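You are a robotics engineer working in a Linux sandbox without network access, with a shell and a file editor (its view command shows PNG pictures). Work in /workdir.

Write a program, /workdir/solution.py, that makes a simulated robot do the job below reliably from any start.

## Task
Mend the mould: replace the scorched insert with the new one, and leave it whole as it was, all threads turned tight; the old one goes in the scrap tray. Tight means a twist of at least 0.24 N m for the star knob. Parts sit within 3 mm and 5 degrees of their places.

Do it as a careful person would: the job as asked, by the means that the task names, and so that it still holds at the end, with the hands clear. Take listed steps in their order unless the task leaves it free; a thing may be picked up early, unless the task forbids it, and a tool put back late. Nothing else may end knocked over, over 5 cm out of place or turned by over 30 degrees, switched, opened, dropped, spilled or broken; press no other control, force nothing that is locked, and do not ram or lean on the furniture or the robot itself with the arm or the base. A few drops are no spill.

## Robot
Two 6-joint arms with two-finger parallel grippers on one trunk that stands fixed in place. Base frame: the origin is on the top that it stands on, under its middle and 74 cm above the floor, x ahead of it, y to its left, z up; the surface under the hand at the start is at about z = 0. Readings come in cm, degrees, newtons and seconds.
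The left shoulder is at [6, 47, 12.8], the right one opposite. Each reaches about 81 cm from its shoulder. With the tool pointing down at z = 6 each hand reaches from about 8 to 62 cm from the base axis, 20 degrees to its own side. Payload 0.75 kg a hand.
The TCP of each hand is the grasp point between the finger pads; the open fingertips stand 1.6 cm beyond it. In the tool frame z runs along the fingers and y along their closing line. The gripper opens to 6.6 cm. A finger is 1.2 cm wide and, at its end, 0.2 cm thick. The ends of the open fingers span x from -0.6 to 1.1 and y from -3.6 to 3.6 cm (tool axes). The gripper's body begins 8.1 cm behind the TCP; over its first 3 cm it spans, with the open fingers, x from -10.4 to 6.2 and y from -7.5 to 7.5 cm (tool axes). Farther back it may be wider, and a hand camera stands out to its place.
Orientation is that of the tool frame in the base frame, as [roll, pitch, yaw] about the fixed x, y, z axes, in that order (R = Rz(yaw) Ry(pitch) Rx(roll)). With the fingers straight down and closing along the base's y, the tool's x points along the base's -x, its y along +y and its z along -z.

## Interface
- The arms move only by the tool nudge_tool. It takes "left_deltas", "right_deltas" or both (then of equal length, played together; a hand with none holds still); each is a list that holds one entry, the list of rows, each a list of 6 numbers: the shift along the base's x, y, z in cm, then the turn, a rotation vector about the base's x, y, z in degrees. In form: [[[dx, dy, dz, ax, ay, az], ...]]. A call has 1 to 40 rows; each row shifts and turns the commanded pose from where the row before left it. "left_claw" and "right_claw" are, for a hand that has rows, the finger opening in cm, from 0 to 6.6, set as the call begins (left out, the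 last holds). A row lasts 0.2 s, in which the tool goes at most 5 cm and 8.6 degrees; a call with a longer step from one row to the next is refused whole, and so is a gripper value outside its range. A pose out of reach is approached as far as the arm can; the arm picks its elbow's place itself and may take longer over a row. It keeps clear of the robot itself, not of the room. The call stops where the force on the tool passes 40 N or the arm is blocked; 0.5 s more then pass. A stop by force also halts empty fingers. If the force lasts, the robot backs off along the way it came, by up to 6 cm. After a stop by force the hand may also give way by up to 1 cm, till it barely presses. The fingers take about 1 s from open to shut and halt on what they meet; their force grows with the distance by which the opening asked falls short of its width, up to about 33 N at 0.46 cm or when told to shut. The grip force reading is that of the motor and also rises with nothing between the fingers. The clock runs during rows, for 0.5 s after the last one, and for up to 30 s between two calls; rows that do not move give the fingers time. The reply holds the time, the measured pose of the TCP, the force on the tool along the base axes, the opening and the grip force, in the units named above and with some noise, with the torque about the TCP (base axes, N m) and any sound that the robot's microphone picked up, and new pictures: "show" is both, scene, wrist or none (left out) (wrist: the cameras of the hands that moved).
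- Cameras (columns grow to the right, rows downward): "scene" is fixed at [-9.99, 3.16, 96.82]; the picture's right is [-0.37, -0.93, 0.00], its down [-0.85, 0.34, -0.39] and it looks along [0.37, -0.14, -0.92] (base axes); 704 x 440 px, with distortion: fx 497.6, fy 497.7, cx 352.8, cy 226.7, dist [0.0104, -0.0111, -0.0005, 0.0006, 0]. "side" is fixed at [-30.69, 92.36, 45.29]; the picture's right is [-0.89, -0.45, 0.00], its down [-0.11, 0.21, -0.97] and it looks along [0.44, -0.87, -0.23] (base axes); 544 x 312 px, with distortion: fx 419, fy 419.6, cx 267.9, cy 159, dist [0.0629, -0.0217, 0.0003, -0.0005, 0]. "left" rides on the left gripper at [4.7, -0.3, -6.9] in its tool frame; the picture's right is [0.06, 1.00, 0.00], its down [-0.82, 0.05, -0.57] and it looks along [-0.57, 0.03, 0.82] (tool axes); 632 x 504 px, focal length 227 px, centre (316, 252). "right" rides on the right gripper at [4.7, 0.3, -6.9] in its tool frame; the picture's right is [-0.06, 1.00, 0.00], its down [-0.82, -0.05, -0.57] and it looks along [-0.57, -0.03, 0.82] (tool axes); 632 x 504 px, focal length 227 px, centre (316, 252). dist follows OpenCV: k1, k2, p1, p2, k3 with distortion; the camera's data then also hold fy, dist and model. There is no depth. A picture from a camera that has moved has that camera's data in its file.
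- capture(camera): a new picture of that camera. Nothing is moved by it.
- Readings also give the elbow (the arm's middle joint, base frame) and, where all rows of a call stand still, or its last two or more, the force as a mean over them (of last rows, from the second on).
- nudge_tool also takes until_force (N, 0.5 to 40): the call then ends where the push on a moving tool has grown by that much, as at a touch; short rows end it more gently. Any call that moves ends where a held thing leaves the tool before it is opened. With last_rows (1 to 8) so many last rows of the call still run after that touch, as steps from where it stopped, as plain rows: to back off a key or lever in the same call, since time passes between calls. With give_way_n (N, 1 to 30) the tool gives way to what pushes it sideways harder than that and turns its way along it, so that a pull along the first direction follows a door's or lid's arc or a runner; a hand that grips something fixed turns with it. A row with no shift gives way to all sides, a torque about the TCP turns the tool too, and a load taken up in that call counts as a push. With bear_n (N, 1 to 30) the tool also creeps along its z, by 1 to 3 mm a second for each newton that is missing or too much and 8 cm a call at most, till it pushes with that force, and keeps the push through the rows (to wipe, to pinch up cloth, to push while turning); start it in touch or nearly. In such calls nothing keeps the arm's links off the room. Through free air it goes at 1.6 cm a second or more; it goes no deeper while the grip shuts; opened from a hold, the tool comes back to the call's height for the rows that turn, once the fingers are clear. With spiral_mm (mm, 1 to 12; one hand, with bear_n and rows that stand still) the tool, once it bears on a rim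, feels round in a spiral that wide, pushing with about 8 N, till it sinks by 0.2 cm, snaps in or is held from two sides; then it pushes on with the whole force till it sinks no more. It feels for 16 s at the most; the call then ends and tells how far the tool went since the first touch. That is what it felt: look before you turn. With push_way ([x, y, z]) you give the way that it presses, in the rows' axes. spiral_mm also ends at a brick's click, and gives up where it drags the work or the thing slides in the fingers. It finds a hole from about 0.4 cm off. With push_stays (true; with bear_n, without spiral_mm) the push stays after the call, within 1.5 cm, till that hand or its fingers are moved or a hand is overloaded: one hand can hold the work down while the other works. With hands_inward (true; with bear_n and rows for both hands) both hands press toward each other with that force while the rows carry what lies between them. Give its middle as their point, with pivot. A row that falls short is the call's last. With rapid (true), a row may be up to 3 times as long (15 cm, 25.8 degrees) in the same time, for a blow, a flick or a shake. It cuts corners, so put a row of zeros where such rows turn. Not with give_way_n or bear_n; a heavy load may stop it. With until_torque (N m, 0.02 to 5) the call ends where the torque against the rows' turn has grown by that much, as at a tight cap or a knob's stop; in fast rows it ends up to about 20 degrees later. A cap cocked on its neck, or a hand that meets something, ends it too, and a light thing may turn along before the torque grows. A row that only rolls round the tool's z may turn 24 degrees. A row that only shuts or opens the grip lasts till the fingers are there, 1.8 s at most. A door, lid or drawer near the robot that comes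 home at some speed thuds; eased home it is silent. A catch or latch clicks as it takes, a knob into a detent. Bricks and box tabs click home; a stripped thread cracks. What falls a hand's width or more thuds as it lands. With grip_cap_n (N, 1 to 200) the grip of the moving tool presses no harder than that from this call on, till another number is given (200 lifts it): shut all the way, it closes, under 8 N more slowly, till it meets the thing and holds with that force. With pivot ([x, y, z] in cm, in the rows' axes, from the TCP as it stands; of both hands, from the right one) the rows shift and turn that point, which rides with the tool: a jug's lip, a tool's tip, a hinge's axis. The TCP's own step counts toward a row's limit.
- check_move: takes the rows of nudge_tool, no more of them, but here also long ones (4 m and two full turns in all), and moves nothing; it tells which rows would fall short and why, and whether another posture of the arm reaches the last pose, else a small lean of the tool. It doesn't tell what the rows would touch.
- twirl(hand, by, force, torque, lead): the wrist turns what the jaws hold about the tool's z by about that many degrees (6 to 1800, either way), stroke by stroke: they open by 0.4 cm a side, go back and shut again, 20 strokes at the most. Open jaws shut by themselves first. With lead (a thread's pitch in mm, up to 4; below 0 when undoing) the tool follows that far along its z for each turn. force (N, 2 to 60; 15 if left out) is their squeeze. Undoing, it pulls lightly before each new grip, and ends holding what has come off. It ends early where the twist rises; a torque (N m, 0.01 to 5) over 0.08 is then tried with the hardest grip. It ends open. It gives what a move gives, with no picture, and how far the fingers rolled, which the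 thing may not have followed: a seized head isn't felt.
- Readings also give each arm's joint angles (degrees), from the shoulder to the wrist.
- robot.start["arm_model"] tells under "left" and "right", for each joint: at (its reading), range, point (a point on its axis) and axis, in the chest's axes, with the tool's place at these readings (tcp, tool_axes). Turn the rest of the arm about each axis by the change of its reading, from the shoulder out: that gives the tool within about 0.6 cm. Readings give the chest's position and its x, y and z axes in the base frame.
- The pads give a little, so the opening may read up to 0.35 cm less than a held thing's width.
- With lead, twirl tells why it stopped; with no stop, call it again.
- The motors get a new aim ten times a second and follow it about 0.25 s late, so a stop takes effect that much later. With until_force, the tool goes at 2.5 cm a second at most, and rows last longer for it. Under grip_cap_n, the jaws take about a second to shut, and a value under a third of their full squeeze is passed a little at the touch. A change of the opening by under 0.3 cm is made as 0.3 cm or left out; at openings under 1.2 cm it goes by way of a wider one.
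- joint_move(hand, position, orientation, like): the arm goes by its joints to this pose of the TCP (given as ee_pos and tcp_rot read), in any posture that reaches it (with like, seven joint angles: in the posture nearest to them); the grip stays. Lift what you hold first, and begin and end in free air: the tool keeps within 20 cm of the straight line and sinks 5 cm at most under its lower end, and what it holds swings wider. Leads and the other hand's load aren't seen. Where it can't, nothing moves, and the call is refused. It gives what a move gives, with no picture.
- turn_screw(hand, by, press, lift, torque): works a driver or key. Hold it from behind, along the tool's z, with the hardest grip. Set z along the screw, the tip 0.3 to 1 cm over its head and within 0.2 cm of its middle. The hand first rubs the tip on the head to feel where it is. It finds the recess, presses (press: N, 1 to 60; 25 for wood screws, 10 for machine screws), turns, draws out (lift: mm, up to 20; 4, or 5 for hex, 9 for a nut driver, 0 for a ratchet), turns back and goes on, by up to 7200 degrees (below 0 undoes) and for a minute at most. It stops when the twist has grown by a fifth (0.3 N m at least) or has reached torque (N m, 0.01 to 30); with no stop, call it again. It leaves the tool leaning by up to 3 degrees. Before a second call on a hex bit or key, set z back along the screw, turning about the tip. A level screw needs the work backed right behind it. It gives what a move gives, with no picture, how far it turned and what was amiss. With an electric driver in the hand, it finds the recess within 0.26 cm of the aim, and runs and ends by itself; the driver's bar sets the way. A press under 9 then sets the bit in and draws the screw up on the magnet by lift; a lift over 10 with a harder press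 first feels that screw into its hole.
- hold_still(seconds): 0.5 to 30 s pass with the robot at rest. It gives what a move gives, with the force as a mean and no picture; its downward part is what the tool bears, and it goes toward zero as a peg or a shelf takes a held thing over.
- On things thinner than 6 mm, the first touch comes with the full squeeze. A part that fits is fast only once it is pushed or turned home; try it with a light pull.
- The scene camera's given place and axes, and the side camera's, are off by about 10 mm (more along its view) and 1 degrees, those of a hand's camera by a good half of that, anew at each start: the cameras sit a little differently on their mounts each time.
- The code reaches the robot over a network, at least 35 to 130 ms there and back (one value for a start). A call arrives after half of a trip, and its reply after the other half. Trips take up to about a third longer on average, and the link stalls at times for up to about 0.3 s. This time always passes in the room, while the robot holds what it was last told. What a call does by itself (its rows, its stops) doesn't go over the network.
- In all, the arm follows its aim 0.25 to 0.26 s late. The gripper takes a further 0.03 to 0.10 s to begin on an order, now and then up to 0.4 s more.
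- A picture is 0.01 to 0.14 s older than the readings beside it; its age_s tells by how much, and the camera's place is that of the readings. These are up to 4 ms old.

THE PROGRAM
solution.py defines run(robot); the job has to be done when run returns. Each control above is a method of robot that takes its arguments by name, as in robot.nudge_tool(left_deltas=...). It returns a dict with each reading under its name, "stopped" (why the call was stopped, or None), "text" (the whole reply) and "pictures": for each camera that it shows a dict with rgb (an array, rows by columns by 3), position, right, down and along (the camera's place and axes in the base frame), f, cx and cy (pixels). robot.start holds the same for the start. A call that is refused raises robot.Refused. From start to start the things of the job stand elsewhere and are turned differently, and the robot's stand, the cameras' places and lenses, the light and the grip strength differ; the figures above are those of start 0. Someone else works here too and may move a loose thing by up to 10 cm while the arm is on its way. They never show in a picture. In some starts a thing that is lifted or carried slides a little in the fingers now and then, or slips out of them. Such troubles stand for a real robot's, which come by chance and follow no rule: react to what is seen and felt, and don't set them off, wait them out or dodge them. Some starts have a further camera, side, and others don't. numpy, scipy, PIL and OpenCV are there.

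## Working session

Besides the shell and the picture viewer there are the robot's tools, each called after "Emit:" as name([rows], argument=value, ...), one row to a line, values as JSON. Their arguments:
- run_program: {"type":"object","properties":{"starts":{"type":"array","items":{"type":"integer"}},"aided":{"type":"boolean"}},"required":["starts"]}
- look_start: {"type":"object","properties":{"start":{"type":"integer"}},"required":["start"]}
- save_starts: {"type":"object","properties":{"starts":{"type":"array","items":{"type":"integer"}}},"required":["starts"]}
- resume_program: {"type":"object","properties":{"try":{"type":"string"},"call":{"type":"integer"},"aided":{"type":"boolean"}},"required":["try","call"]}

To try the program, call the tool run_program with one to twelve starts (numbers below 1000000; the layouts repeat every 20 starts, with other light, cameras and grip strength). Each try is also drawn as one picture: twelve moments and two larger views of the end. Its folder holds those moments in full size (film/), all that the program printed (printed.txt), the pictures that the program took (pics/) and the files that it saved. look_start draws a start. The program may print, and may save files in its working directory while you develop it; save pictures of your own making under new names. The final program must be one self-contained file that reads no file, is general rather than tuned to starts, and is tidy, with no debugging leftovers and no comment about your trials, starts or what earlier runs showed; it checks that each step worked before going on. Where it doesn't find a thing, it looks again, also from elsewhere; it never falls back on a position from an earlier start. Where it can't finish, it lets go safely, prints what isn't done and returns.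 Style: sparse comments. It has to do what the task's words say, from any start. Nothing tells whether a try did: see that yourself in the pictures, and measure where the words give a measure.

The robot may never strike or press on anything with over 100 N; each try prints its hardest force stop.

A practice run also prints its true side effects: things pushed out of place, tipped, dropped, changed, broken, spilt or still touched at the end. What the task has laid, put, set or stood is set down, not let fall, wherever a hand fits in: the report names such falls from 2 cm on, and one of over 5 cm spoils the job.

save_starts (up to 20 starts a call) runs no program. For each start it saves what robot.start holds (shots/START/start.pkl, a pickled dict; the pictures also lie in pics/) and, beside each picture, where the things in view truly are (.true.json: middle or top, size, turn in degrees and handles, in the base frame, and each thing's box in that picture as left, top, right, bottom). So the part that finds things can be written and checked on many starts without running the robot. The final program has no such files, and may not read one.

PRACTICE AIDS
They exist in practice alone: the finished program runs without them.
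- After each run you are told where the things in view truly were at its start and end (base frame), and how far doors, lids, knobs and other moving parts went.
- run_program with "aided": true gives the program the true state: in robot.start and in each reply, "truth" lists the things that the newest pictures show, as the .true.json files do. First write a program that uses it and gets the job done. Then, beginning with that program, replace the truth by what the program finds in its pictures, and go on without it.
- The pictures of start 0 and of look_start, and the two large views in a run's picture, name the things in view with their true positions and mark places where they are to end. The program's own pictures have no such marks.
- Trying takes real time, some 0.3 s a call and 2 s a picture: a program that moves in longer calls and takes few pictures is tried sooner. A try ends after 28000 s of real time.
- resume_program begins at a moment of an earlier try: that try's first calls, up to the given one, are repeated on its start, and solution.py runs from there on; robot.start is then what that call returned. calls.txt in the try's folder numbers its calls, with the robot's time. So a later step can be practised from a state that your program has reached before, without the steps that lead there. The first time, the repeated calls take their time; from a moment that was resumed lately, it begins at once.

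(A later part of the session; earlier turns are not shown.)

View /workdir/m1.png

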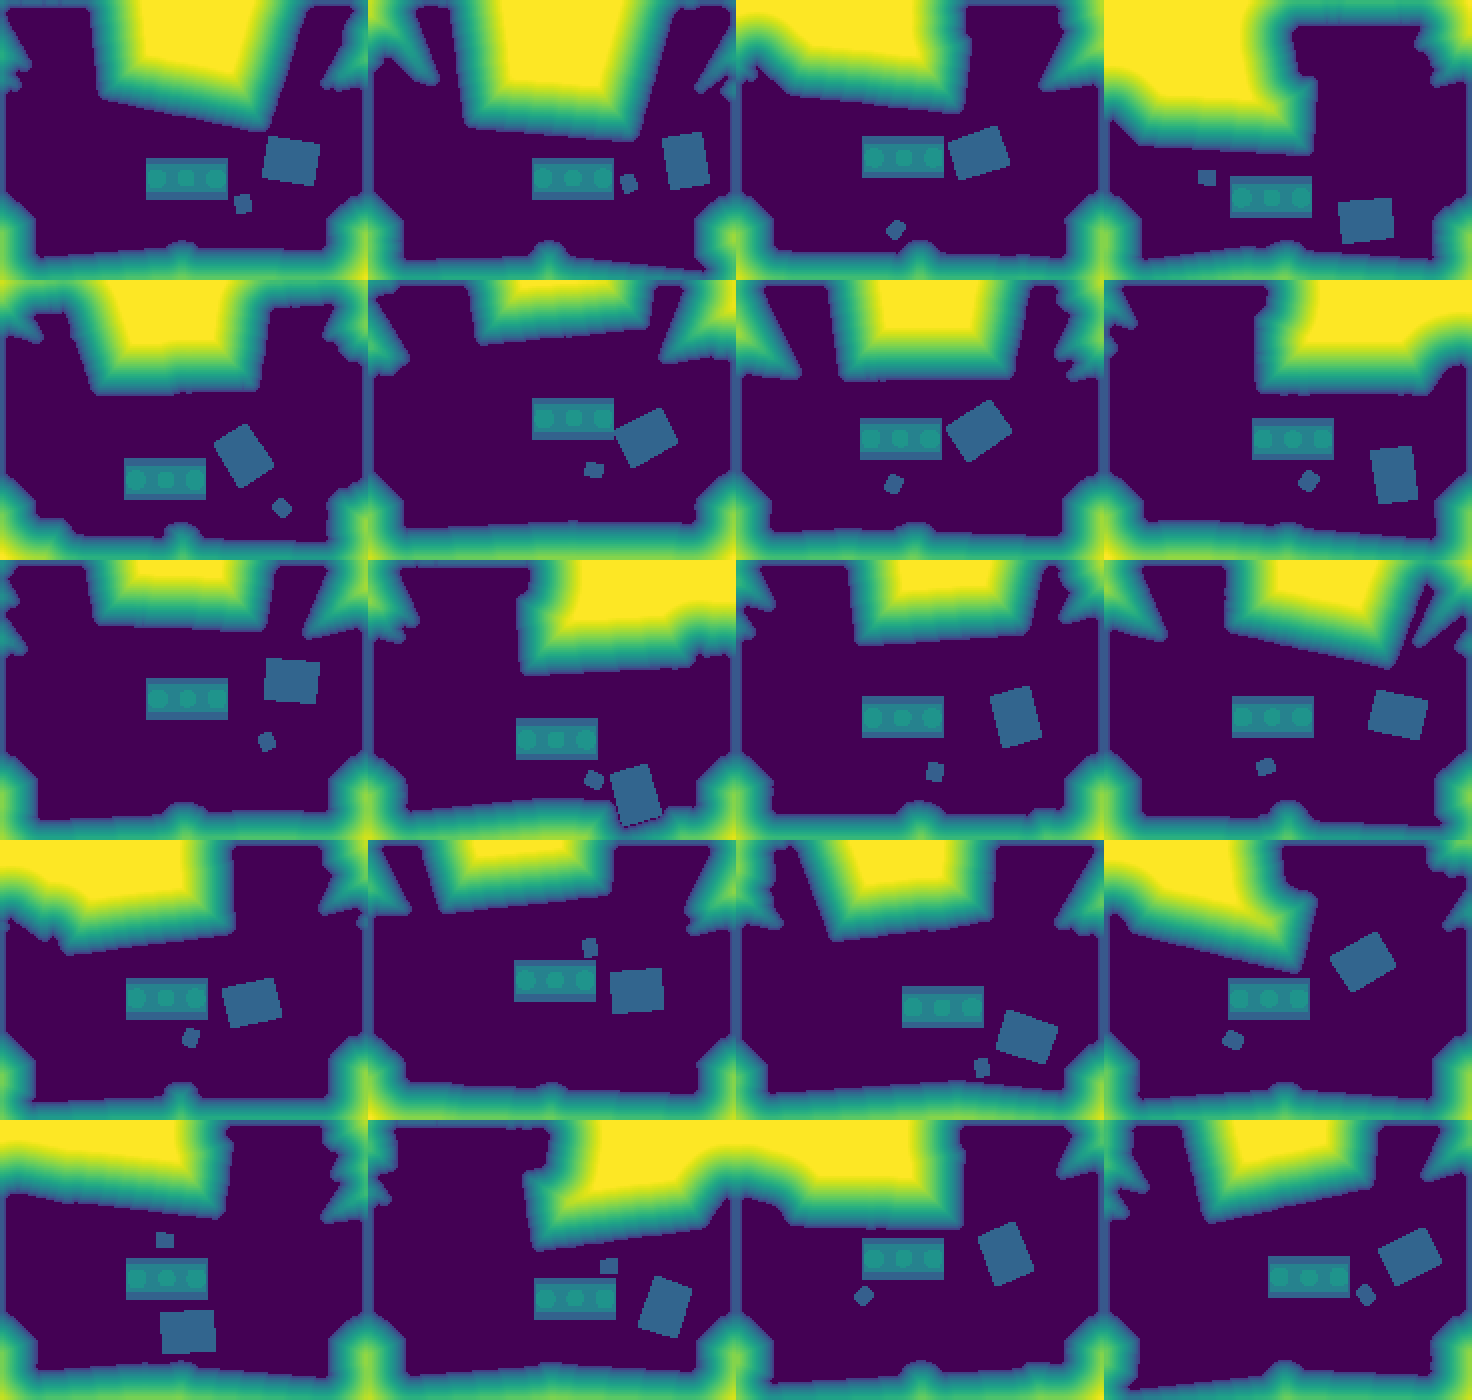

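```bash
cd /workdir; ls; wc -l dev/*.py; cat dev/core.py
```

```text
dev
m1.png
m2.png
pics
runs
shots
solution.py
start0
    17 dev/a1.py
    18 dev/a2.py
    28 dev/b1.py
    27 dev/b2.py
    21 dev/b3.py
   645 dev/core.py
   509 dev/core_old.py
    10 dev/data.py
    18 dev/dbg.py
    48 dev/drive.py
    60 dev/exp.py
    38 dev/f0.py
    99 dev/f1.py
   737 dev/job.py
    24 dev/kin.py
    21 dev/lay.py
    17 dev/mont.py
     7 dev/plot.py
    16 dev/rect.py
    44 dev/refine.py
    21 dev/t1.py
    28 dev/t2.py
   103 dev/vis0.py
  2556 total
import cv2
import numpy as np
from scipy.spatial import ConvexHull
from scipy.spatial.transform import Rotation

inv = np.linalg.inv
norm = np.linalg.norm


def note(*words):
    HOOK[0](*words)


HOOK = [lambda *words: None]


# ---------------------------------------------------------------- poses (cm, degrees)

def rot(vector):
    return Rotation.from_rotvec(vector, degrees=True).as_matrix()


def turn_of(R):
    return Rotation.from_matrix(R).as_rotvec(degrees=True)


def frame(p=(0, 0, 0), R=None):
    T = np.eye(4)
    T[:3, 3] = p
    if R is not None:
        T[:3, :3] = R
    return T


def twist(x):
    return frame(x[:3], rot(x[3:]))


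def untwist(T):
    return np.r_[T[:3, 3], turn_of(T[:3, :3])]


def upright(x, y, z=0.0, yaw=0.0):
    return frame([x, y, z], rot([0, 0, yaw]))


def hand_down(p, yaw, lean=0.0):
    """Fingers down; at yaw 0 they close along y and the camera looks ahead."""
    return frame(p, rot([0, 0, yaw]) @ rot([0, 180 + lean, 0]))


def apply(T, points):
    return np.asarray(points, float) @ T[:3, :3].T + T[:3, 3]


def shifted(T, by):
    return frame(T[:3, 3] + by, T[:3, :3])


def gap(A, B):
    """Shift and turn, in base axes, that take pose A to pose B."""
    return np.r_[B[:3, 3] - A[:3, 3], turn_of(B[:3, :3] @ A[:3, :3].T)]


def moved(T, x):
    return frame(T[:3, 3] + x[:3], rot(x[3:]) @ T[:3, :3])


def yaw_of(T):
    return np.degrees(np.arctan2(-T[0, 1], T[1, 1]))


def tilt_of(T):
    return np.degrees(np.arccos(np.clip(abs(T[2, 2]), 0, 1)))


def wrap(angle, period=360.0):
    return (angle + period / 2) % period - period / 2


# ---------------------------------------------------------------- shapes

class Prism:
    """An outline drawn up from z0 to z1."""

    def __init__(self, outline, z0, z1, smooth=False, step=0.3):
        self.outline, self.z0, self.z1, self.smooth, self.step = np.array(outline, float), z0, z1, smooth, step
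        self.corners = np.vstack([np.c_[self.outline, np.full(len(outline), z)] for z in (z0, z1)])
        self.planes = planes_of(self.corners)

    def edges(self, eye):
        """Points and directions of the edges that face the eye."""
        a = self.outline
        along = np.roll(a, -1, 0) - a
        length = norm(along, axis=1)
        along = along / length[:, None]
        offset = ((eye[:2] - a) * np.c_[along[:, 1], -along[:, 0]]).sum(1)
        front = offset > 0
        span = np.arctan2(eye[2] - self.z0, offset) - np.arctan2(eye[2] - self.z1, offset)
        wide = front & (span > 0.014)
        count = np.maximum(1, (length / self.step).astype(int))
        side = np.repeat(np.arange(len(a)), count)
        share = (np.arange(len(side)) - np.repeat(np.cumsum(count) - count, count) + 0.5) / count[side]
        xy = a[side] + along[side] * (length[side] * share)[:, None]
        flat = np.c_[along[side], np.zeros(len(side))]
        top = front[side] | (eye[2] > self.z1)
        foot = wide[side] | (eye[2] < self.z0)
        points = [np.c_[xy, np.full(len(xy), self.z1)][top], np.c_[xy, np.full(len(xy), self.z0)][foot]]
        ways = [flat[top], flat[foot]]
        posts = (front != np.roll(front, 1)) if self.smooth else (wide | np.roll(wide, 1))
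        n = max(1, int((self.z1 - self.z0) / self.step))
        for corner in a[posts]:
            points.append(np.c_[np.tile(corner, (n, 1)), self.z0 + (np.arange(n) + 0.5) / n * (self.z1 - self.z0)])
            ways.append(np.tile([0, 0, 1.0], (n, 1)))
        return np.vstack(points), np.vstack(ways)


def planes_of(corners):
    return np.unique(np.round(ConvexHull(corners).equations, 6), axis=0)


def box(x, y, z0, z1, at=(0, 0), step=0.3):
    return Prism(np.array([[-1, -1], [1, -1], [1, 1], [-1, 1]]) * [x / 2, y / 2] + at, z0, z1, step=step)


def disc(radius, z0, z1, at=(0, 0), n=24, lobe=0.0):
    a = np.arange(n) * 2 * np.pi / n
    r = radius + lobe * np.cos(6 * a)
    return Prism(np.c_[r * np.cos(a), r * np.sin(a)] + at, z0, z1, smooth=True)


def ring(radius, z, at=(0, 0), n=16):
    return disc(radius, z - 0.01, z, at, n)


def placed(shape, T):
    return [Prism(p.outline @ T[:2, :2].T + T[:2, 3], p.z0 + T[2, 3], p.z1 + T[2, 3], p.smooth) for p in shape]


def hidden(points, eye, planes, grow):
    """Which points have the convex body, grown by a margin, between them and the eye."""
    start = planes[:, :3] @ eye + planes[:, 3] - grow
    slope = (points - eye) @ planes[:, :3].T
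    with np.errstate(divide='ignore', invalid='ignore'):
        t = -start / slope
    return np.where(slope < 0, t, 0).max(1).clip(0) < np.where(slope > 0, t, 1).min(1).clip(None, 1)


# Silhouette edges of one finger, from its inner face outward: ends, samples, bright side.
FINGER_EDGES = [
    ([0.643, 0.009, 1.568], [-0.117, -0.003, 1.545], 4, 1),
    ([0.855, 0.225, 1.390], [1.620, 1.880, -2.399], 14, -1),
    ([-0.255, 0.035, 1.274], [-2.513, 0.649, -4.921], 20, 1),
    ([0.508, 0.428, -1.894], [0.950, 0.616, -4.114], 8, 1),
    ([0.952, 0.615, -4.273], [1.596, 0.698, -4.968], 8, 1),
    ([-0.291, 1.238, -1.586], [-0.935, 2.001, -3.193], 8, -1),
    ([0.593, 0.762, -5.567], [1.699, 0.781, -5.562], 8, -1),
]
FINGER_BODY = np.array([[0.8, 0, 1.6], [-0.25, 0, 1.6], [0.8, 0.2, 1.6], [-0.25, 0.2, 1.6], [1.65, 1.95, -2.4],
                        [-1.5, 2, -3], [-2.6, 0.55, -5], [1.2, 0.45, -5], [1.9, 4.2, -4.4], [-2, 4.2, -4.4],
                        [1.9, 4.2, -7], [-2.6, 0.6, -7]])

FINGER_STEPS = [((-0.3, 0.8), 0.2, 1.6), ((-0.7, 1.1), 0.8, 0.3), ((-1.1, 1.4), 1.4, -1), ((-1.5, 1.7), 2.1, -2.4),
                ((-2.6, 1.9), 4.2, -4.4)]

STUDS, POCKETS = (7.4, -7.4), (4.2, 1.4, -1.4, -4.2)
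POCKET_FLOOR, POCKET_RIM, PLATE_SEAT, KNOB_SEAT, STUD_TOP = 1.4, 2.6, 3.8, 5.25, 6.1
PITCH, THREAD = 0.125, 2160
BOLSTER = [box(9, 19, 0, POCKET_RIM)]
RIMS = [box(3.1, 2.3, POCKET_RIM - 0.01, POCKET_RIM, (0, y)) for y in POCKETS]
STUD = [disc(0.5, POCKET_RIM, 4.9, n=12), disc(0.4, 4.9, STUD_TOP - 0.05, n=12)]
INSERT = [box(2.2, 3.0, 0, 2.4, step=0.15), ring(0.5, 2.4, (0, 0.8)), ring(0.5, 2.4, (0, -0.8))]
PLATE = [box(5.6, 18.4, 0, 1.45), disc(1.35, 1.45, 3.53), ring(1.21, 3.7, n=24), ring(0.475, 3.7, n=12),
         ring(0.56, 1.45, (0, STUDS[0])), ring(0.56, 1.45, (0, STUDS[1]))]
KNOB = [disc(1.585, 1.05, 2.05, n=60, lobe=0.1), disc(0.98, 0, 1.05), disc(0.51, 2.24, 2.25, n=6)]
ROUND_KNOB = [disc(1.6, 1.05, 2.05), disc(0.98, 0, 1.05)]
TRAY = [box(11.8, 8.8, 2.79, 2.8)]


# ---------------------------------------------------------------- pictures

class View:
    """A picture with its camera pose and the bodies that may hide things in it."""

    def __init__(self, picture):
        self.rgb, self.f = picture['rgb'], picture['f']
        self.centre = np.array([picture['cx'], picture['cy']]) - 0.5
        self.size = np.array(self.rgb.shape[1::-1])
        axes = np.array([picture['right'], picture['down'], picture['along']]).T
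        self.pose = frame(picture['position'], Rotation.from_matrix(axes).as_matrix())
        self.blocks = []
        tone = np.log(cv2.GaussianBlur(self.rgb.astype(np.float32), (0, 0), 1.2) + 8)
        self.tone = np.dstack([tone.mean(2), tone[..., 0] - tone[..., 2], tone[..., 1] - tone[..., 2]])
        colour = cv2.GaussianBlur(self.rgb.astype(np.float32), (0, 0), 0.7)
        r, g, b = colour.transpose(2, 0, 1)
        light = colour.mean(2) + 25
        self.features = np.dstack([np.log(light), (b - r) / light, (g - (r + b) / 2) / light])

    def place(self, tool, mount):
        body = FINGER_BODY + [0, self.opening / 2, 0]
        self.tool, self.pose = tool, tool @ mount
        self.blocks = [(tool, planes_of(body * [1, s, 1])) for s in (1, -1)]

    def pixels(self, local):
        return local[..., :2] / np.maximum(local[..., 2:], 0.1) * self.f + self.centre

    def project(self, points):
        return self.pixels(apply(inv(self.pose), points))

    def rays(self, uv):
        uv = np.asarray(uv, float)
        return np.concatenate([(uv - self.centre) / self.f, np.ones(uv.shape[:-1] + (1,))], -1) @ self.pose[:3, :3].T

    def on_level(self, uv, z):
        ray, eye = self.rays(uv), self.pose[:3, 3]
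        return eye + ray * ((z - eye[2]) / np.minimum(ray[..., 2:], -1e-3))

    def sees(self, points, blocks=(), margin=5):
        """Which base-frame points lie in the picture with nothing known before them."""
        local = apply(inv(self.pose), points)
        uv = self.pixels(local)
        ok = (local[:, 2] > 2) & (uv > margin).all(1) & (uv < self.size - 1 - margin).all(1)
        for T, planes in list(self.blocks) + list(blocks):
            back = inv(T)
            ok[ok] = ~hidden(apply(back, points[ok]), apply(back, self.pose[:3, 3]), planes, 0.12)
        return ok

    def tones(self, points, blocks=()):
        """Brightness, redness and greenness at these points; nan where they are not seen."""
        flat = points.reshape(-1, 3)
        seen = self.sees(flat, blocks)
        u, v = np.round(self.project(flat[seen])).astype(int).T
        tones = np.full(flat.shape, np.nan)
        tones[seen] = self.tone[v, u]
        return tones.reshape(points.shape)

    def across(self, uv, normal, reach):
        """Change of the features along each normal, in half-pixel steps."""
        d = np.arange(-reach - 1, reach + 1.01, 0.5)
        tangent = np.c_[-normal[:, 1], normal[:, 0]]
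        total = 0
        for k in (-1.5, 0, 1.5):
            at = ((uv + k * tangent)[:, None] + d[None, :, None] * normal[:, None]).astype(np.float32)
            total = total + cv2.remap(self.features, at[..., 0], at[..., 1], cv2.INTER_LINEAR,
                                      borderMode=cv2.BORDER_REPLICATE)
        return d[2:-2], (total[:, 3:-1] - total[:, 1:-3]) / 3


def blocks_of(shape, T):
    return [(T, prism.planes) for prism in shape]


def seen_edges(view, shape, T, blocks):
    eye = apply(inv(T), view.pose[:3, 3])
    edges = [prism.edges(eye) for prism in shape]
    points, ways = (np.vstack(part) for part in zip(*edges))
    owner = np.repeat(np.arange(len(shape)), [len(e[0]) for e in edges])
    ok = view.sees(apply(T, points), blocks)
    for k, prism in enumerate(shape):
        if prism.z1 > prism.z0 + 0.02:
            test = ok & (owner != k)
            ok[test] = ~hidden(points[test], eye, prism.planes, -0.01)
    return points[ok], ways[ok]


def edge_normals(project, points, ways):
    uv = project(points)
    tangent = project(points + 0.01 * ways) - uv
    tangent /= norm(tangent, axis=1)[:, None] + 1e-12
    return uv, np.c_[tangent[:, 1], -tangent[:, 0]]


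def nearest_peak(d, change, sigma):
    strength = (change / (change + 0.06)) ** 2
    peak = np.zeros_like(strength)
    peak[:, 1:-1] = (change[:, 1:-1] >= change[:, 2:]) & (change[:, 1:-1] > change[:, :-2])
    score = peak * strength * np.exp(-0.5 * (d / sigma) ** 2)
    k, i = np.clip(score.argmax(1), 1, len(d) - 2), np.arange(len(change))
    a, b, c = change[i, k - 1], change[i, k], change[i, k + 1]
    return d[k] + 0.25 * np.clip((c - a) / np.maximum(2 * b - a - c, 1e-6), -1, 1), strength[i, k] * (score[i, k] > 0)


def robust_step(J, offset, weight, sigma, prior, x):
    step = np.zeros(len(x))
    for _ in range(6):
        w = weight / (1 + ((offset - J @ step) / (0.5 * sigma)) ** 2) / sigma ** 2
        H = J.T @ (J * w[:, None]) + prior
        step = np.linalg.solve(H, J.T @ (w * offset) - prior @ x)
    return step, float((weight * (abs(offset - J @ step) < 1)).mean())


class Fit:
    def __init__(self, pose, match=0.0, count=0, cost=0.0):
        self.pose, self.match, self.count = pose, match, count
        self.score = 0.2 * match * min(count, 200) - 3 * np.log1p(cost / 6)


def fit_shape(view, shape, guess, spread, blocks=(), start=None, about=None, sigmas=(5, 3.5, 2.5, 1.5, 1, 1)):
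    """Lay the shape's edges on those of the picture. Spread holds in the axes and at the origin of `about`."""
    about = guess if about is None else about
    rest, to_camera = inv(about) @ guess, inv(view.pose) @ about
    x = np.zeros(6) if start is None else untwist(inv(about) @ start @ inv(rest))
    prior = np.diag(np.array(spread, float) ** -2)
    for sigma in sigmas:
        points, ways = seen_edges(view, shape, about @ twist(x) @ rest, blocks)
        if len(points) < 12:
            return Fit(guess)
        T = to_camera @ twist(x) @ rest
        uv, normal = edge_normals(lambda P: view.pixels(apply(T, P)), points, ways)
        d, change = view.across(uv, normal, int(2.5 * sigma + 1))
        offset, weight = nearest_peak(d, norm(change, axis=2), sigma)
        J = np.array([((view.pixels(apply(to_camera @ twist(x + 1e-3 * e) @ rest, points)) - uv) * normal).sum(1)
                      for e in np.eye(6)]).T * 1e3
        step, match = robust_step(J, offset, weight, sigma, prior, x)
        x = x + step
    return Fit(about @ twist(x) @ rest, match, len(points), float(x @ prior @ x))


def edge_maps(view, pad):
    """Blurred edge strength for twelve directions of the edge's normal."""
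    if getattr(view, 'maps', (None,))[0] != pad:
        f = cv2.GaussianBlur(view.features, (0, 0), 1.2)
        gx, gy = cv2.Sobel(f, -1, 1, 0) / 8, cv2.Sobel(f, -1, 0, 1) / 8
        xx, xy, yy = (gx * gx).sum(2), (gx * gy).sum(2), (gy * gy).sum(2)
        size = [np.sqrt(np.maximum(xx * c * c + 2 * xy * c * s + yy * s * s, 0))
                for c, s in ((np.float32(np.cos(a)), np.float32(np.sin(a))) for a in np.arange(12) * np.pi / 12)]
        pure = [np.maximum(size[k] - size[k - 6], 0) for k in range(12)]
        view.maps = pad, [np.pad(cv2.GaussianBlur(g / (g + 0.03), (0, 0), 1.5), pad) for g in pure]
    return view.maps[1]


def slide_shape(view, shape, poses, reach, blocks=()):
    """Slide each pose across the picture to its best place; best first."""
    pad, found = 60, []
    maps, reach = edge_maps(view, pad), min(int(reach), pad)
    for T in poses:
        points, ways = seen_edges(view, shape, T, blocks)
        if len(points) < 12:
            continue
        uv, normal = edge_normals(lambda P: view.project(apply(T, P)), points, ways)
        bins = np.round(np.arctan2(normal[:, 1], normal[:, 0]) / np.pi * 12).astype(int) % 12
        corner = np.round(uv).astype(int) + pad - reach
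        score = sum(maps[k][v:v + 2 * reach + 1, u:u + 2 * reach + 1] for (u, v), k in zip(corner, bins)) / len(bins)
        v, u = np.unravel_index(score.argmax(), score.shape)
        depth = np.median(apply(inv(view.pose) @ T, points)[:, 2])
        found.append((score.max(), shifted(T, view.pose[:3, :2] @ [u - reach, v - reach] * depth / view.f)))
< truncated lines 380-384 >
...(view, shape, poses or [guess], reach, blocks)[:tries]
    return max((fit_shape(view, shape, guess, spread, blocks, start, about) for start in [guess] + starts),
               key=lambda fit: fit.score)


def fit_mount(views, nominal):
    """The hand camera's true place in the tool frame, from the open fingers' outlines."""
    spread = np.array([0.6, 0.5, 0.6, 0.3, 0.3, 0.3])
    share = np.concatenate([(np.arange(n) + 0.5) / n for _, _, n, _ in FINGER_EDGES])
    a, b, _, bright = (np.repeat(part, [e[2] for e in FINGER_EDGES], 0) for part in zip(*FINGER_EDGES))
    mirror = np.array([1, -1, 1])
    ways = np.vstack([(b - a) * mirror, b - a])

    def outline(view):
        points = a + share[:, None] * (b - a) + [0, view.opening / 2, 0]
        return np.vstack([points * mirror, points])

    def normals(view, x):
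        uv, normal = edge_normals(lambda P: view.pixels(apply(inv(moved(nominal, x)), P)), outline(view), ways)
        return uv, normal * np.r_[bright, -bright][:, None]

    view = views[0]
    light = cv2.GaussianBlur(view.features[..., 0], (0, 0), 2.5)
    grid = np.mgrid[-1.8:1.9:0.2, -1.6:1.7:0.2, -1.8:1.9:0.3].reshape(3, -1).T
    uv = view.pixels((outline(view) - nominal[:3, 3] - grid[:, None]) @ nominal[:3, :3])
    normal = normals(view, np.zeros(6))[1]
    out, into = (np.clip(uv + k * normal, 0, view.size - 1).astype(int) for k in (4, -4))
    contrast = np.clip(light[out[..., 1], out[..., 0]] - light[into[..., 1], into[..., 0]], -0.3, 0.3).mean(1)
    x = np.r_[grid[contrast.argmax()], 0, 0, 0]
    for sigma in (6, 4, 3, 2, 1.5, 1, 1):
        J, offset, weight = [], [], []
        for view in views:
            uv, normal = normals(view, x)
            d, change = view.across(uv, normal, int(2.5 * sigma + 1))
            at, strength = nearest_peak(d, 0.5 * np.maximum(change[..., 0], 0), sigma)
            J.append(np.array([((normals(view, x + 1e-3 * e)[0] - uv) * normal).sum(1) for e in np.eye(6)]).T * 1e3)
            offset.append(at)
            weight.append(strength * ((uv > 4) & (uv < view.size - 5)).all(1))
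        step, match = robust_step(np.vstack(J), np.concatenate(offset), np.concatenate(weight), sigma,
                                  np.diag(spread ** -2), x)
        x = x + step
    return moved(nominal, x), match


# ---------------------------------------------------------------- arms

class Chain:
    """Kinematics of one arm."""
    JOINTS = [0, 1, 3, 4, 5, 6]

    def __init__(self, model, chest):
        self.zero = np.array(model['at'])[self.JOINTS]
        self.limits = np.array(model['range'])[self.JOINTS]
        self.points = apply(chest, np.array(model['point'])[self.JOINTS])
        axes = np.array(model['axis'])[self.JOINTS] @ chest[:3, :3].T
        self.axes = axes / norm(axes, axis=1)[:, None]
        self.tool = chest @ frame(model['tcp'], Rotation.from_matrix(np.array(model['tool_axes']).T).as_matrix())

    def forward(self, q):
        T, axes, points = np.eye(4), [], []
        for axis, point, R in zip(self.axes, self.points, rot(self.axes * (q - self.zero)[:, None])):
            axes.append(T[:3, :3] @ axis)
            points.append(apply(T, point))
            T = T @ frame(point - R @ point, R)
        T = T @ self.tool
        return T, np.c_[np.radians(np.cross(axes, T[:3, 3] - np.array(points))), axes].T

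    def solve(self, goal, q):
        """Joint angles for the pose, near q; None if it is out of reach."""
        for _ in range(60):
            T, J = self.forward(q)
            miss = gap(T, goal)
            if abs(miss).max() < 2e-3:
                return q
            step = J.T @ np.linalg.solve(J @ J.T + 1e-5 * np.eye(6), miss)
            q = q + step * min(1, 15 / abs(step).max())
        return None


class Trouble(Exception):
    pass


class Arm:
    """One arm. `read` is what its motors tell, `pose` where the hand truly is."""
    LEAST = np.array([[-0.8, -1.5, -1.5, -0.6, -0.8, -0.8], [0.6, 2.5, 1.0, 0.5, 0.6, 0.6]])
    WIDTH = np.array([[0.1, 1.0, 0.3, 0.05, 0.15, 0.1], [0.6, 4.5, 1.6, 0.4, 0.9, 0.7]])

    def __init__(self, robot, name):
        start = robot.start
        self.robot, self.name, self.side = robot, name, 1 if name == 'left' else -1
        self.chain = Chain(start['arm_model'][name], frame(start['chest position'], np.array(start['chest axes']).T))
        self.error = np.zeros(6)
        self.take(start)
        self.command, self.aimed, self.meant, self.home = self.read, self.q, self.q, self.q
        self.least, self.width = np.array([[-0.1, 0.15, -0.25, -0.05, -0.1, -0.15], [0.3, 2.6, 1.0, 0.15, 0.5, 0.3]])
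        self.drag, self.synced, self.parked = {1: 3.3, -1: 2.0}, False, False
        self.held, self.hold, self.weight, self.bare, self.located = None, None, 0.0, None, False
        s = self.side
        axes = np.array([[0.06 * s, 0.998, 0], [-0.8165, 0.049 * s, -0.5753], [-0.5742, 0.0345 * s, 0.818]]).T
        self.mount = frame([4.7, -0.3 * s, -6.87], Rotation.from_matrix(axes).as_matrix())

    def take(self, reply):
        value = lambda key: reply[self.name + '_' + key]
        self.reply = reply
        self.read = frame(value('ee_pos'), Rotation.from_euler('xyz', value('tcp_rot'), degrees=True).as_matrix())
        angles = np.array(value('joint angles'))[Chain.JOINTS]
        exact = self.chain.solve(self.read, angles)
        self.q = angles if exact is None else exact
        self.opening = value('gripper_width')
        self.force = np.array(reply.get(self.name + '_mean force', value('contact_force')))
        self.twist = np.array(value('moment')) @ self.read[:3, 2]
        # The upward push as the shoulder feels it at the wrist, free of the elbow's friction.
        lever = self.chain.forward(self.q)[1][:, 1]
        lever = lever[:3] - np.cross(np.radians(lever[3:]), 20 * self.read[:3, 2])
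        self.push = lever @ self.force / lever[2]
        return reply

    @property
    def pose(self):
        return moved(self.read, self.error)

    def reading_for(self, pose):
        return frame(pose[:3, 3] - self.error[:3], rot(-self.error[3:]) @ pose[:3, :3])

    def look(self):
        reply = self.robot.nudge_tool(show='wrist', **{self.name + '_deltas': [[[0.0] * 6]]})
        view = View(self.take(reply)['pictures'][self.name])
        view.opening, view.arm, view.read = self.opening, self, self.read
        view.place(self.pose, self.mount)
        return view

    def send(self, rows, claw=None, **options):
        if claw is not None:
            options[self.name + '_claw'] = float(claw)
        for k in range(0, len(rows), 40):
            self.take(self.robot.nudge_tool(**{self.name + '_deltas': [rows[k:k + 40]]}, **options))
            if self.reply['stopped']:
                note('stopped', self.reply['stopped'])
                self.command, self.aimed, self.meant, self.synced = self.read, self.q, self.q, False
            if self.held and self.opening < self.held.width[0]:
                raise Trouble(f'the {self.held.name} slipped out of the fingers')
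            if self.reply['stopped']:
                return False
        return True

    def play(self, poses, still=1, **options):
        """Command the readings in turn."""
        rows = []
        for pose in poses:
            step = gap(self.command, pose)
            n = int(max(norm(step[:3]) / 4.8, norm(step[3:]) / 8.3)) + 1
            rows += [list(map(float, step / n))] * n
            self.command = pose
        return self.send(rows + [[0.0] * 6] * still, **options)

    def sync(self):
        """Make the commanded pose known again, in free air."""
        if not self.synced:
            aimed = self.q - np.mean(self.lags(self.read), 0)
            T = self.chain.forward(aimed)[0]
            angles = Rotation.from_matrix(T[:3, :3]).as_euler('xyz', degrees=True)
            try:
                self.take(self.robot.joint_move(hand=self.name, position=T[:3, 3].tolist(), orientation=angles.tolist(),
                                                like=np.insert(aimed, 2, 0).tolist()))
                self.command, self.aimed, self.meant, self.synced = T, aimed, self.q, True
            except self.robot.Refused as e:
                note('sync refused', e)

    def reach(self, read, q):
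        """Joint angles within their ranges for this reading, or None."""
        roll = turn_of(self.chain.forward(q)[0][:3, :3].T @ read[:3, :3])[2]
        q = self.chain.solve(read, q - [0, 0, 0, 0, 0, roll * self.side])
        if q is None:
            return None
        q = np.r_[q[:5], wrap(q[5])]
        return q if ((q > self.chain.limits[:, 0] + 3) & (q < self.chain.limits[:, 1] - 3)).all() else None

    def reaches(self, pose, rise=7):
        """Whether the hand gets there, and above it, without stretching."""
        found = [self.reach(self.reading_for(shifted(pose, [0, 0, z])), self.home) for z in (0, rise)]
        return all(q is not None and 28 < q[2] < 150 for q in found)

    def distance(self, pose):
        return norm(pose[:2, 3] - self.chain.points[1, :2])

    def path(self, goals, q, speed):
        """Joint angles along straight lines through true poses."""
        here, path = self.chain.forward(q)[0], []
        for goal in map(self.reading_for, goals):
            end = self.reach(goal, q)
            if end is None:
                raise Trouble('a place is out of reach')
            roll = np.array([0, 0, (q[5] - end[5]) * self.side])
            way = gap(here, goal @ frame(R=rot(-roll)))
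            n = int(max(norm(way[:3]) / speed, (norm(way[3:]) + norm(roll)) / 7.5)) + 1
            for k in range(1, n + 1):
                q = self.chain.solve(moved(here, way * k / n) @ frame(R=rot(roll * k / n)), q)
                if q is None:
                    raise Trouble('a place is out of reach')
                path.append(q)
            here = goal
        return path

    def lags(self, pose):
        """How far each joint trails its command after turning up, and after turning down."""
        width, weight = self.width.copy(), self.weight
        width[1] *= (self.distance(pose) + 1.2 * weight) / 50
        low = self.least + [0, 0.2 * weight, 0, 0, 0, 0]
        return low, low + width

    def go(self, *goals, speed=2.0, blind=False, **options):
        """Move through true poses, taking up each joint's play on the way.
        A blind move goes on from the last goal, wherever the hand has got to."""
        q = before = self.meant if blind else self.q
        lag, poses = q - self.aimed, []
        for after in self.path(goals, q, speed):
            last, q = after - q, after
            edge = np.where(last > 0, *self.lags(self.chain.forward(q)[0]))
            lag = lag + np.clip(abs(last) / 0.1, 0, 1) * (edge - lag)
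            poses.append(self.chain.forward(q - lag)[0])
        self.aimed, self.meant = q - lag, q
        done = self.play(poses, **options)
        if done and not blind:
            self.learn(self.q - before, last)
        return done

    def learn(self, travel, last):
        """After a free move each joint rests at one end of its play, against its friction."""
        lag, (low, high) = self.q - self.aimed, self.lags(self.read)
        way = np.where((abs(travel).max() > 6) & (abs(last) > 0.15), np.sign(last), np.sign(travel) * (abs(travel) > 0.2))
        note('learn', self.name, self.q, travel, last, lag, low, high, self.weight, self.push)
        rate = np.array([0.4, 0.7, 0.5, 0.4, 0.4, 0.4])
        up = rate * (lag - low) * ((way > 0) | (lag < low))
        down = rate * (lag - high) * ((way < 0) | (lag > high))
        self.least = np.clip(self.least + up, *self.LEAST)
        self.width = np.clip(self.width + (down - up * [1, 0, 1, 1, 1, 1]) * self.width / (high - low), *self.WIDTH)
        if abs(last[1]) > 0.3:
            way = -int(np.sign(last[1]))
            drag = -way * (self.push + self.weight) * self.distance(self.read) / 50
            self.drag[way] += 0.4 * (np.clip(drag, 0, 10) - self.drag[way])

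    def relax(self):
        """Stop pressing on whatever the hand touches, without moving."""
        low, high = self.lags(self.read)
        self.aimed, self.meant = self.q - np.clip(self.q - self.aimed, 0.8 * low + 0.2 * high, 0.2 * low + 0.8 * high), self.q
        self.play([self.chain.forward(self.aimed)[0]])

    def feel(self, height, firm=4.5, step=0.2):
        """Creep straight up or down to this height; False if something holds the hand back first."""
        self.meant = self.q
        goal, way = self.pose, 1 if height > self.pose[2, 3] else -1
        for _ in range(int(abs(height - goal[2, 3]) / step) + 10):
            goal = shifted(goal, [0, 0, way * step])
            self.go(goal, blind=True, still=2)
            resistance = -way * (self.push + self.weight) - self.drag[way] * 50 / self.distance(self.read)
            note('  feel', self.name, way, gap(goal, self.pose), 'z', self.pose[2, 3], 'res', resistance, 'F', self.force)
            if resistance > firm:
                break
            if way * (height - self.pose[2, 3]) < 0.05:
                return True
        return False

    def settle(self, goal, across=0.06, height=0.12, angle=0.8, tries=12):
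        """Correct until the hand rests within the limits; the joints stick and slip."""
        for k in range(tries + 1):
            miss = gap(self.pose, goal)
            ease = 1 + max(0, k - 5) / 6
            if norm(miss[:2]) < across * ease and abs(miss[2]) < height * ease and norm(miss[3:]) < angle * ease:
                note('settled', self.name, k, miss)
                return True
            if k < tries:
                self.go(goal)
        note('unsettled', self.name, miss)
        return False

    def roll(self, by, step=23.5, **options):
        """Turn the last joint alone; positive is anticlockwise from above."""
        n, axis = int(abs(by) / step) + 1, -self.command[:3, 2]
        self.command = frame(self.command[:3, 3], rot(axis * by) @ self.command[:3, :3])
        change = np.r_[0, 0, 0, 0, 0, by * self.side]
        self.aimed, self.meant = self.aimed + change, self.meant + change
        return self.send([[0.0, 0.0, 0.0] + (axis * by / n).tolist()] * n + [[0.0] * 6], **options)

    def claw(self, opening):
        self.play([], claw=opening)
        return self.opening

    def outline(self, opening=None):
        """Points on the outside of the hand and of what it holds, in the tool frame."""
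        half = (self.opening if opening is None else opening) / 2
        fingers = [[x, side * (half + out), z] for side in (1, -1) for xs, out, z in FINGER_STEPS for x in xs]
        body = [[x, y, -8.1] for x in np.linspace(-10.4, 6.2, 7) for y in np.linspace(-7.5, 7.5, 5)]
        points = np.array(fingers + body + [[0, 0, -5], [5.5, 0, -6]])
        return np.vstack([points, apply(self.hold, self.held.footprint)]) if self.held else points
```

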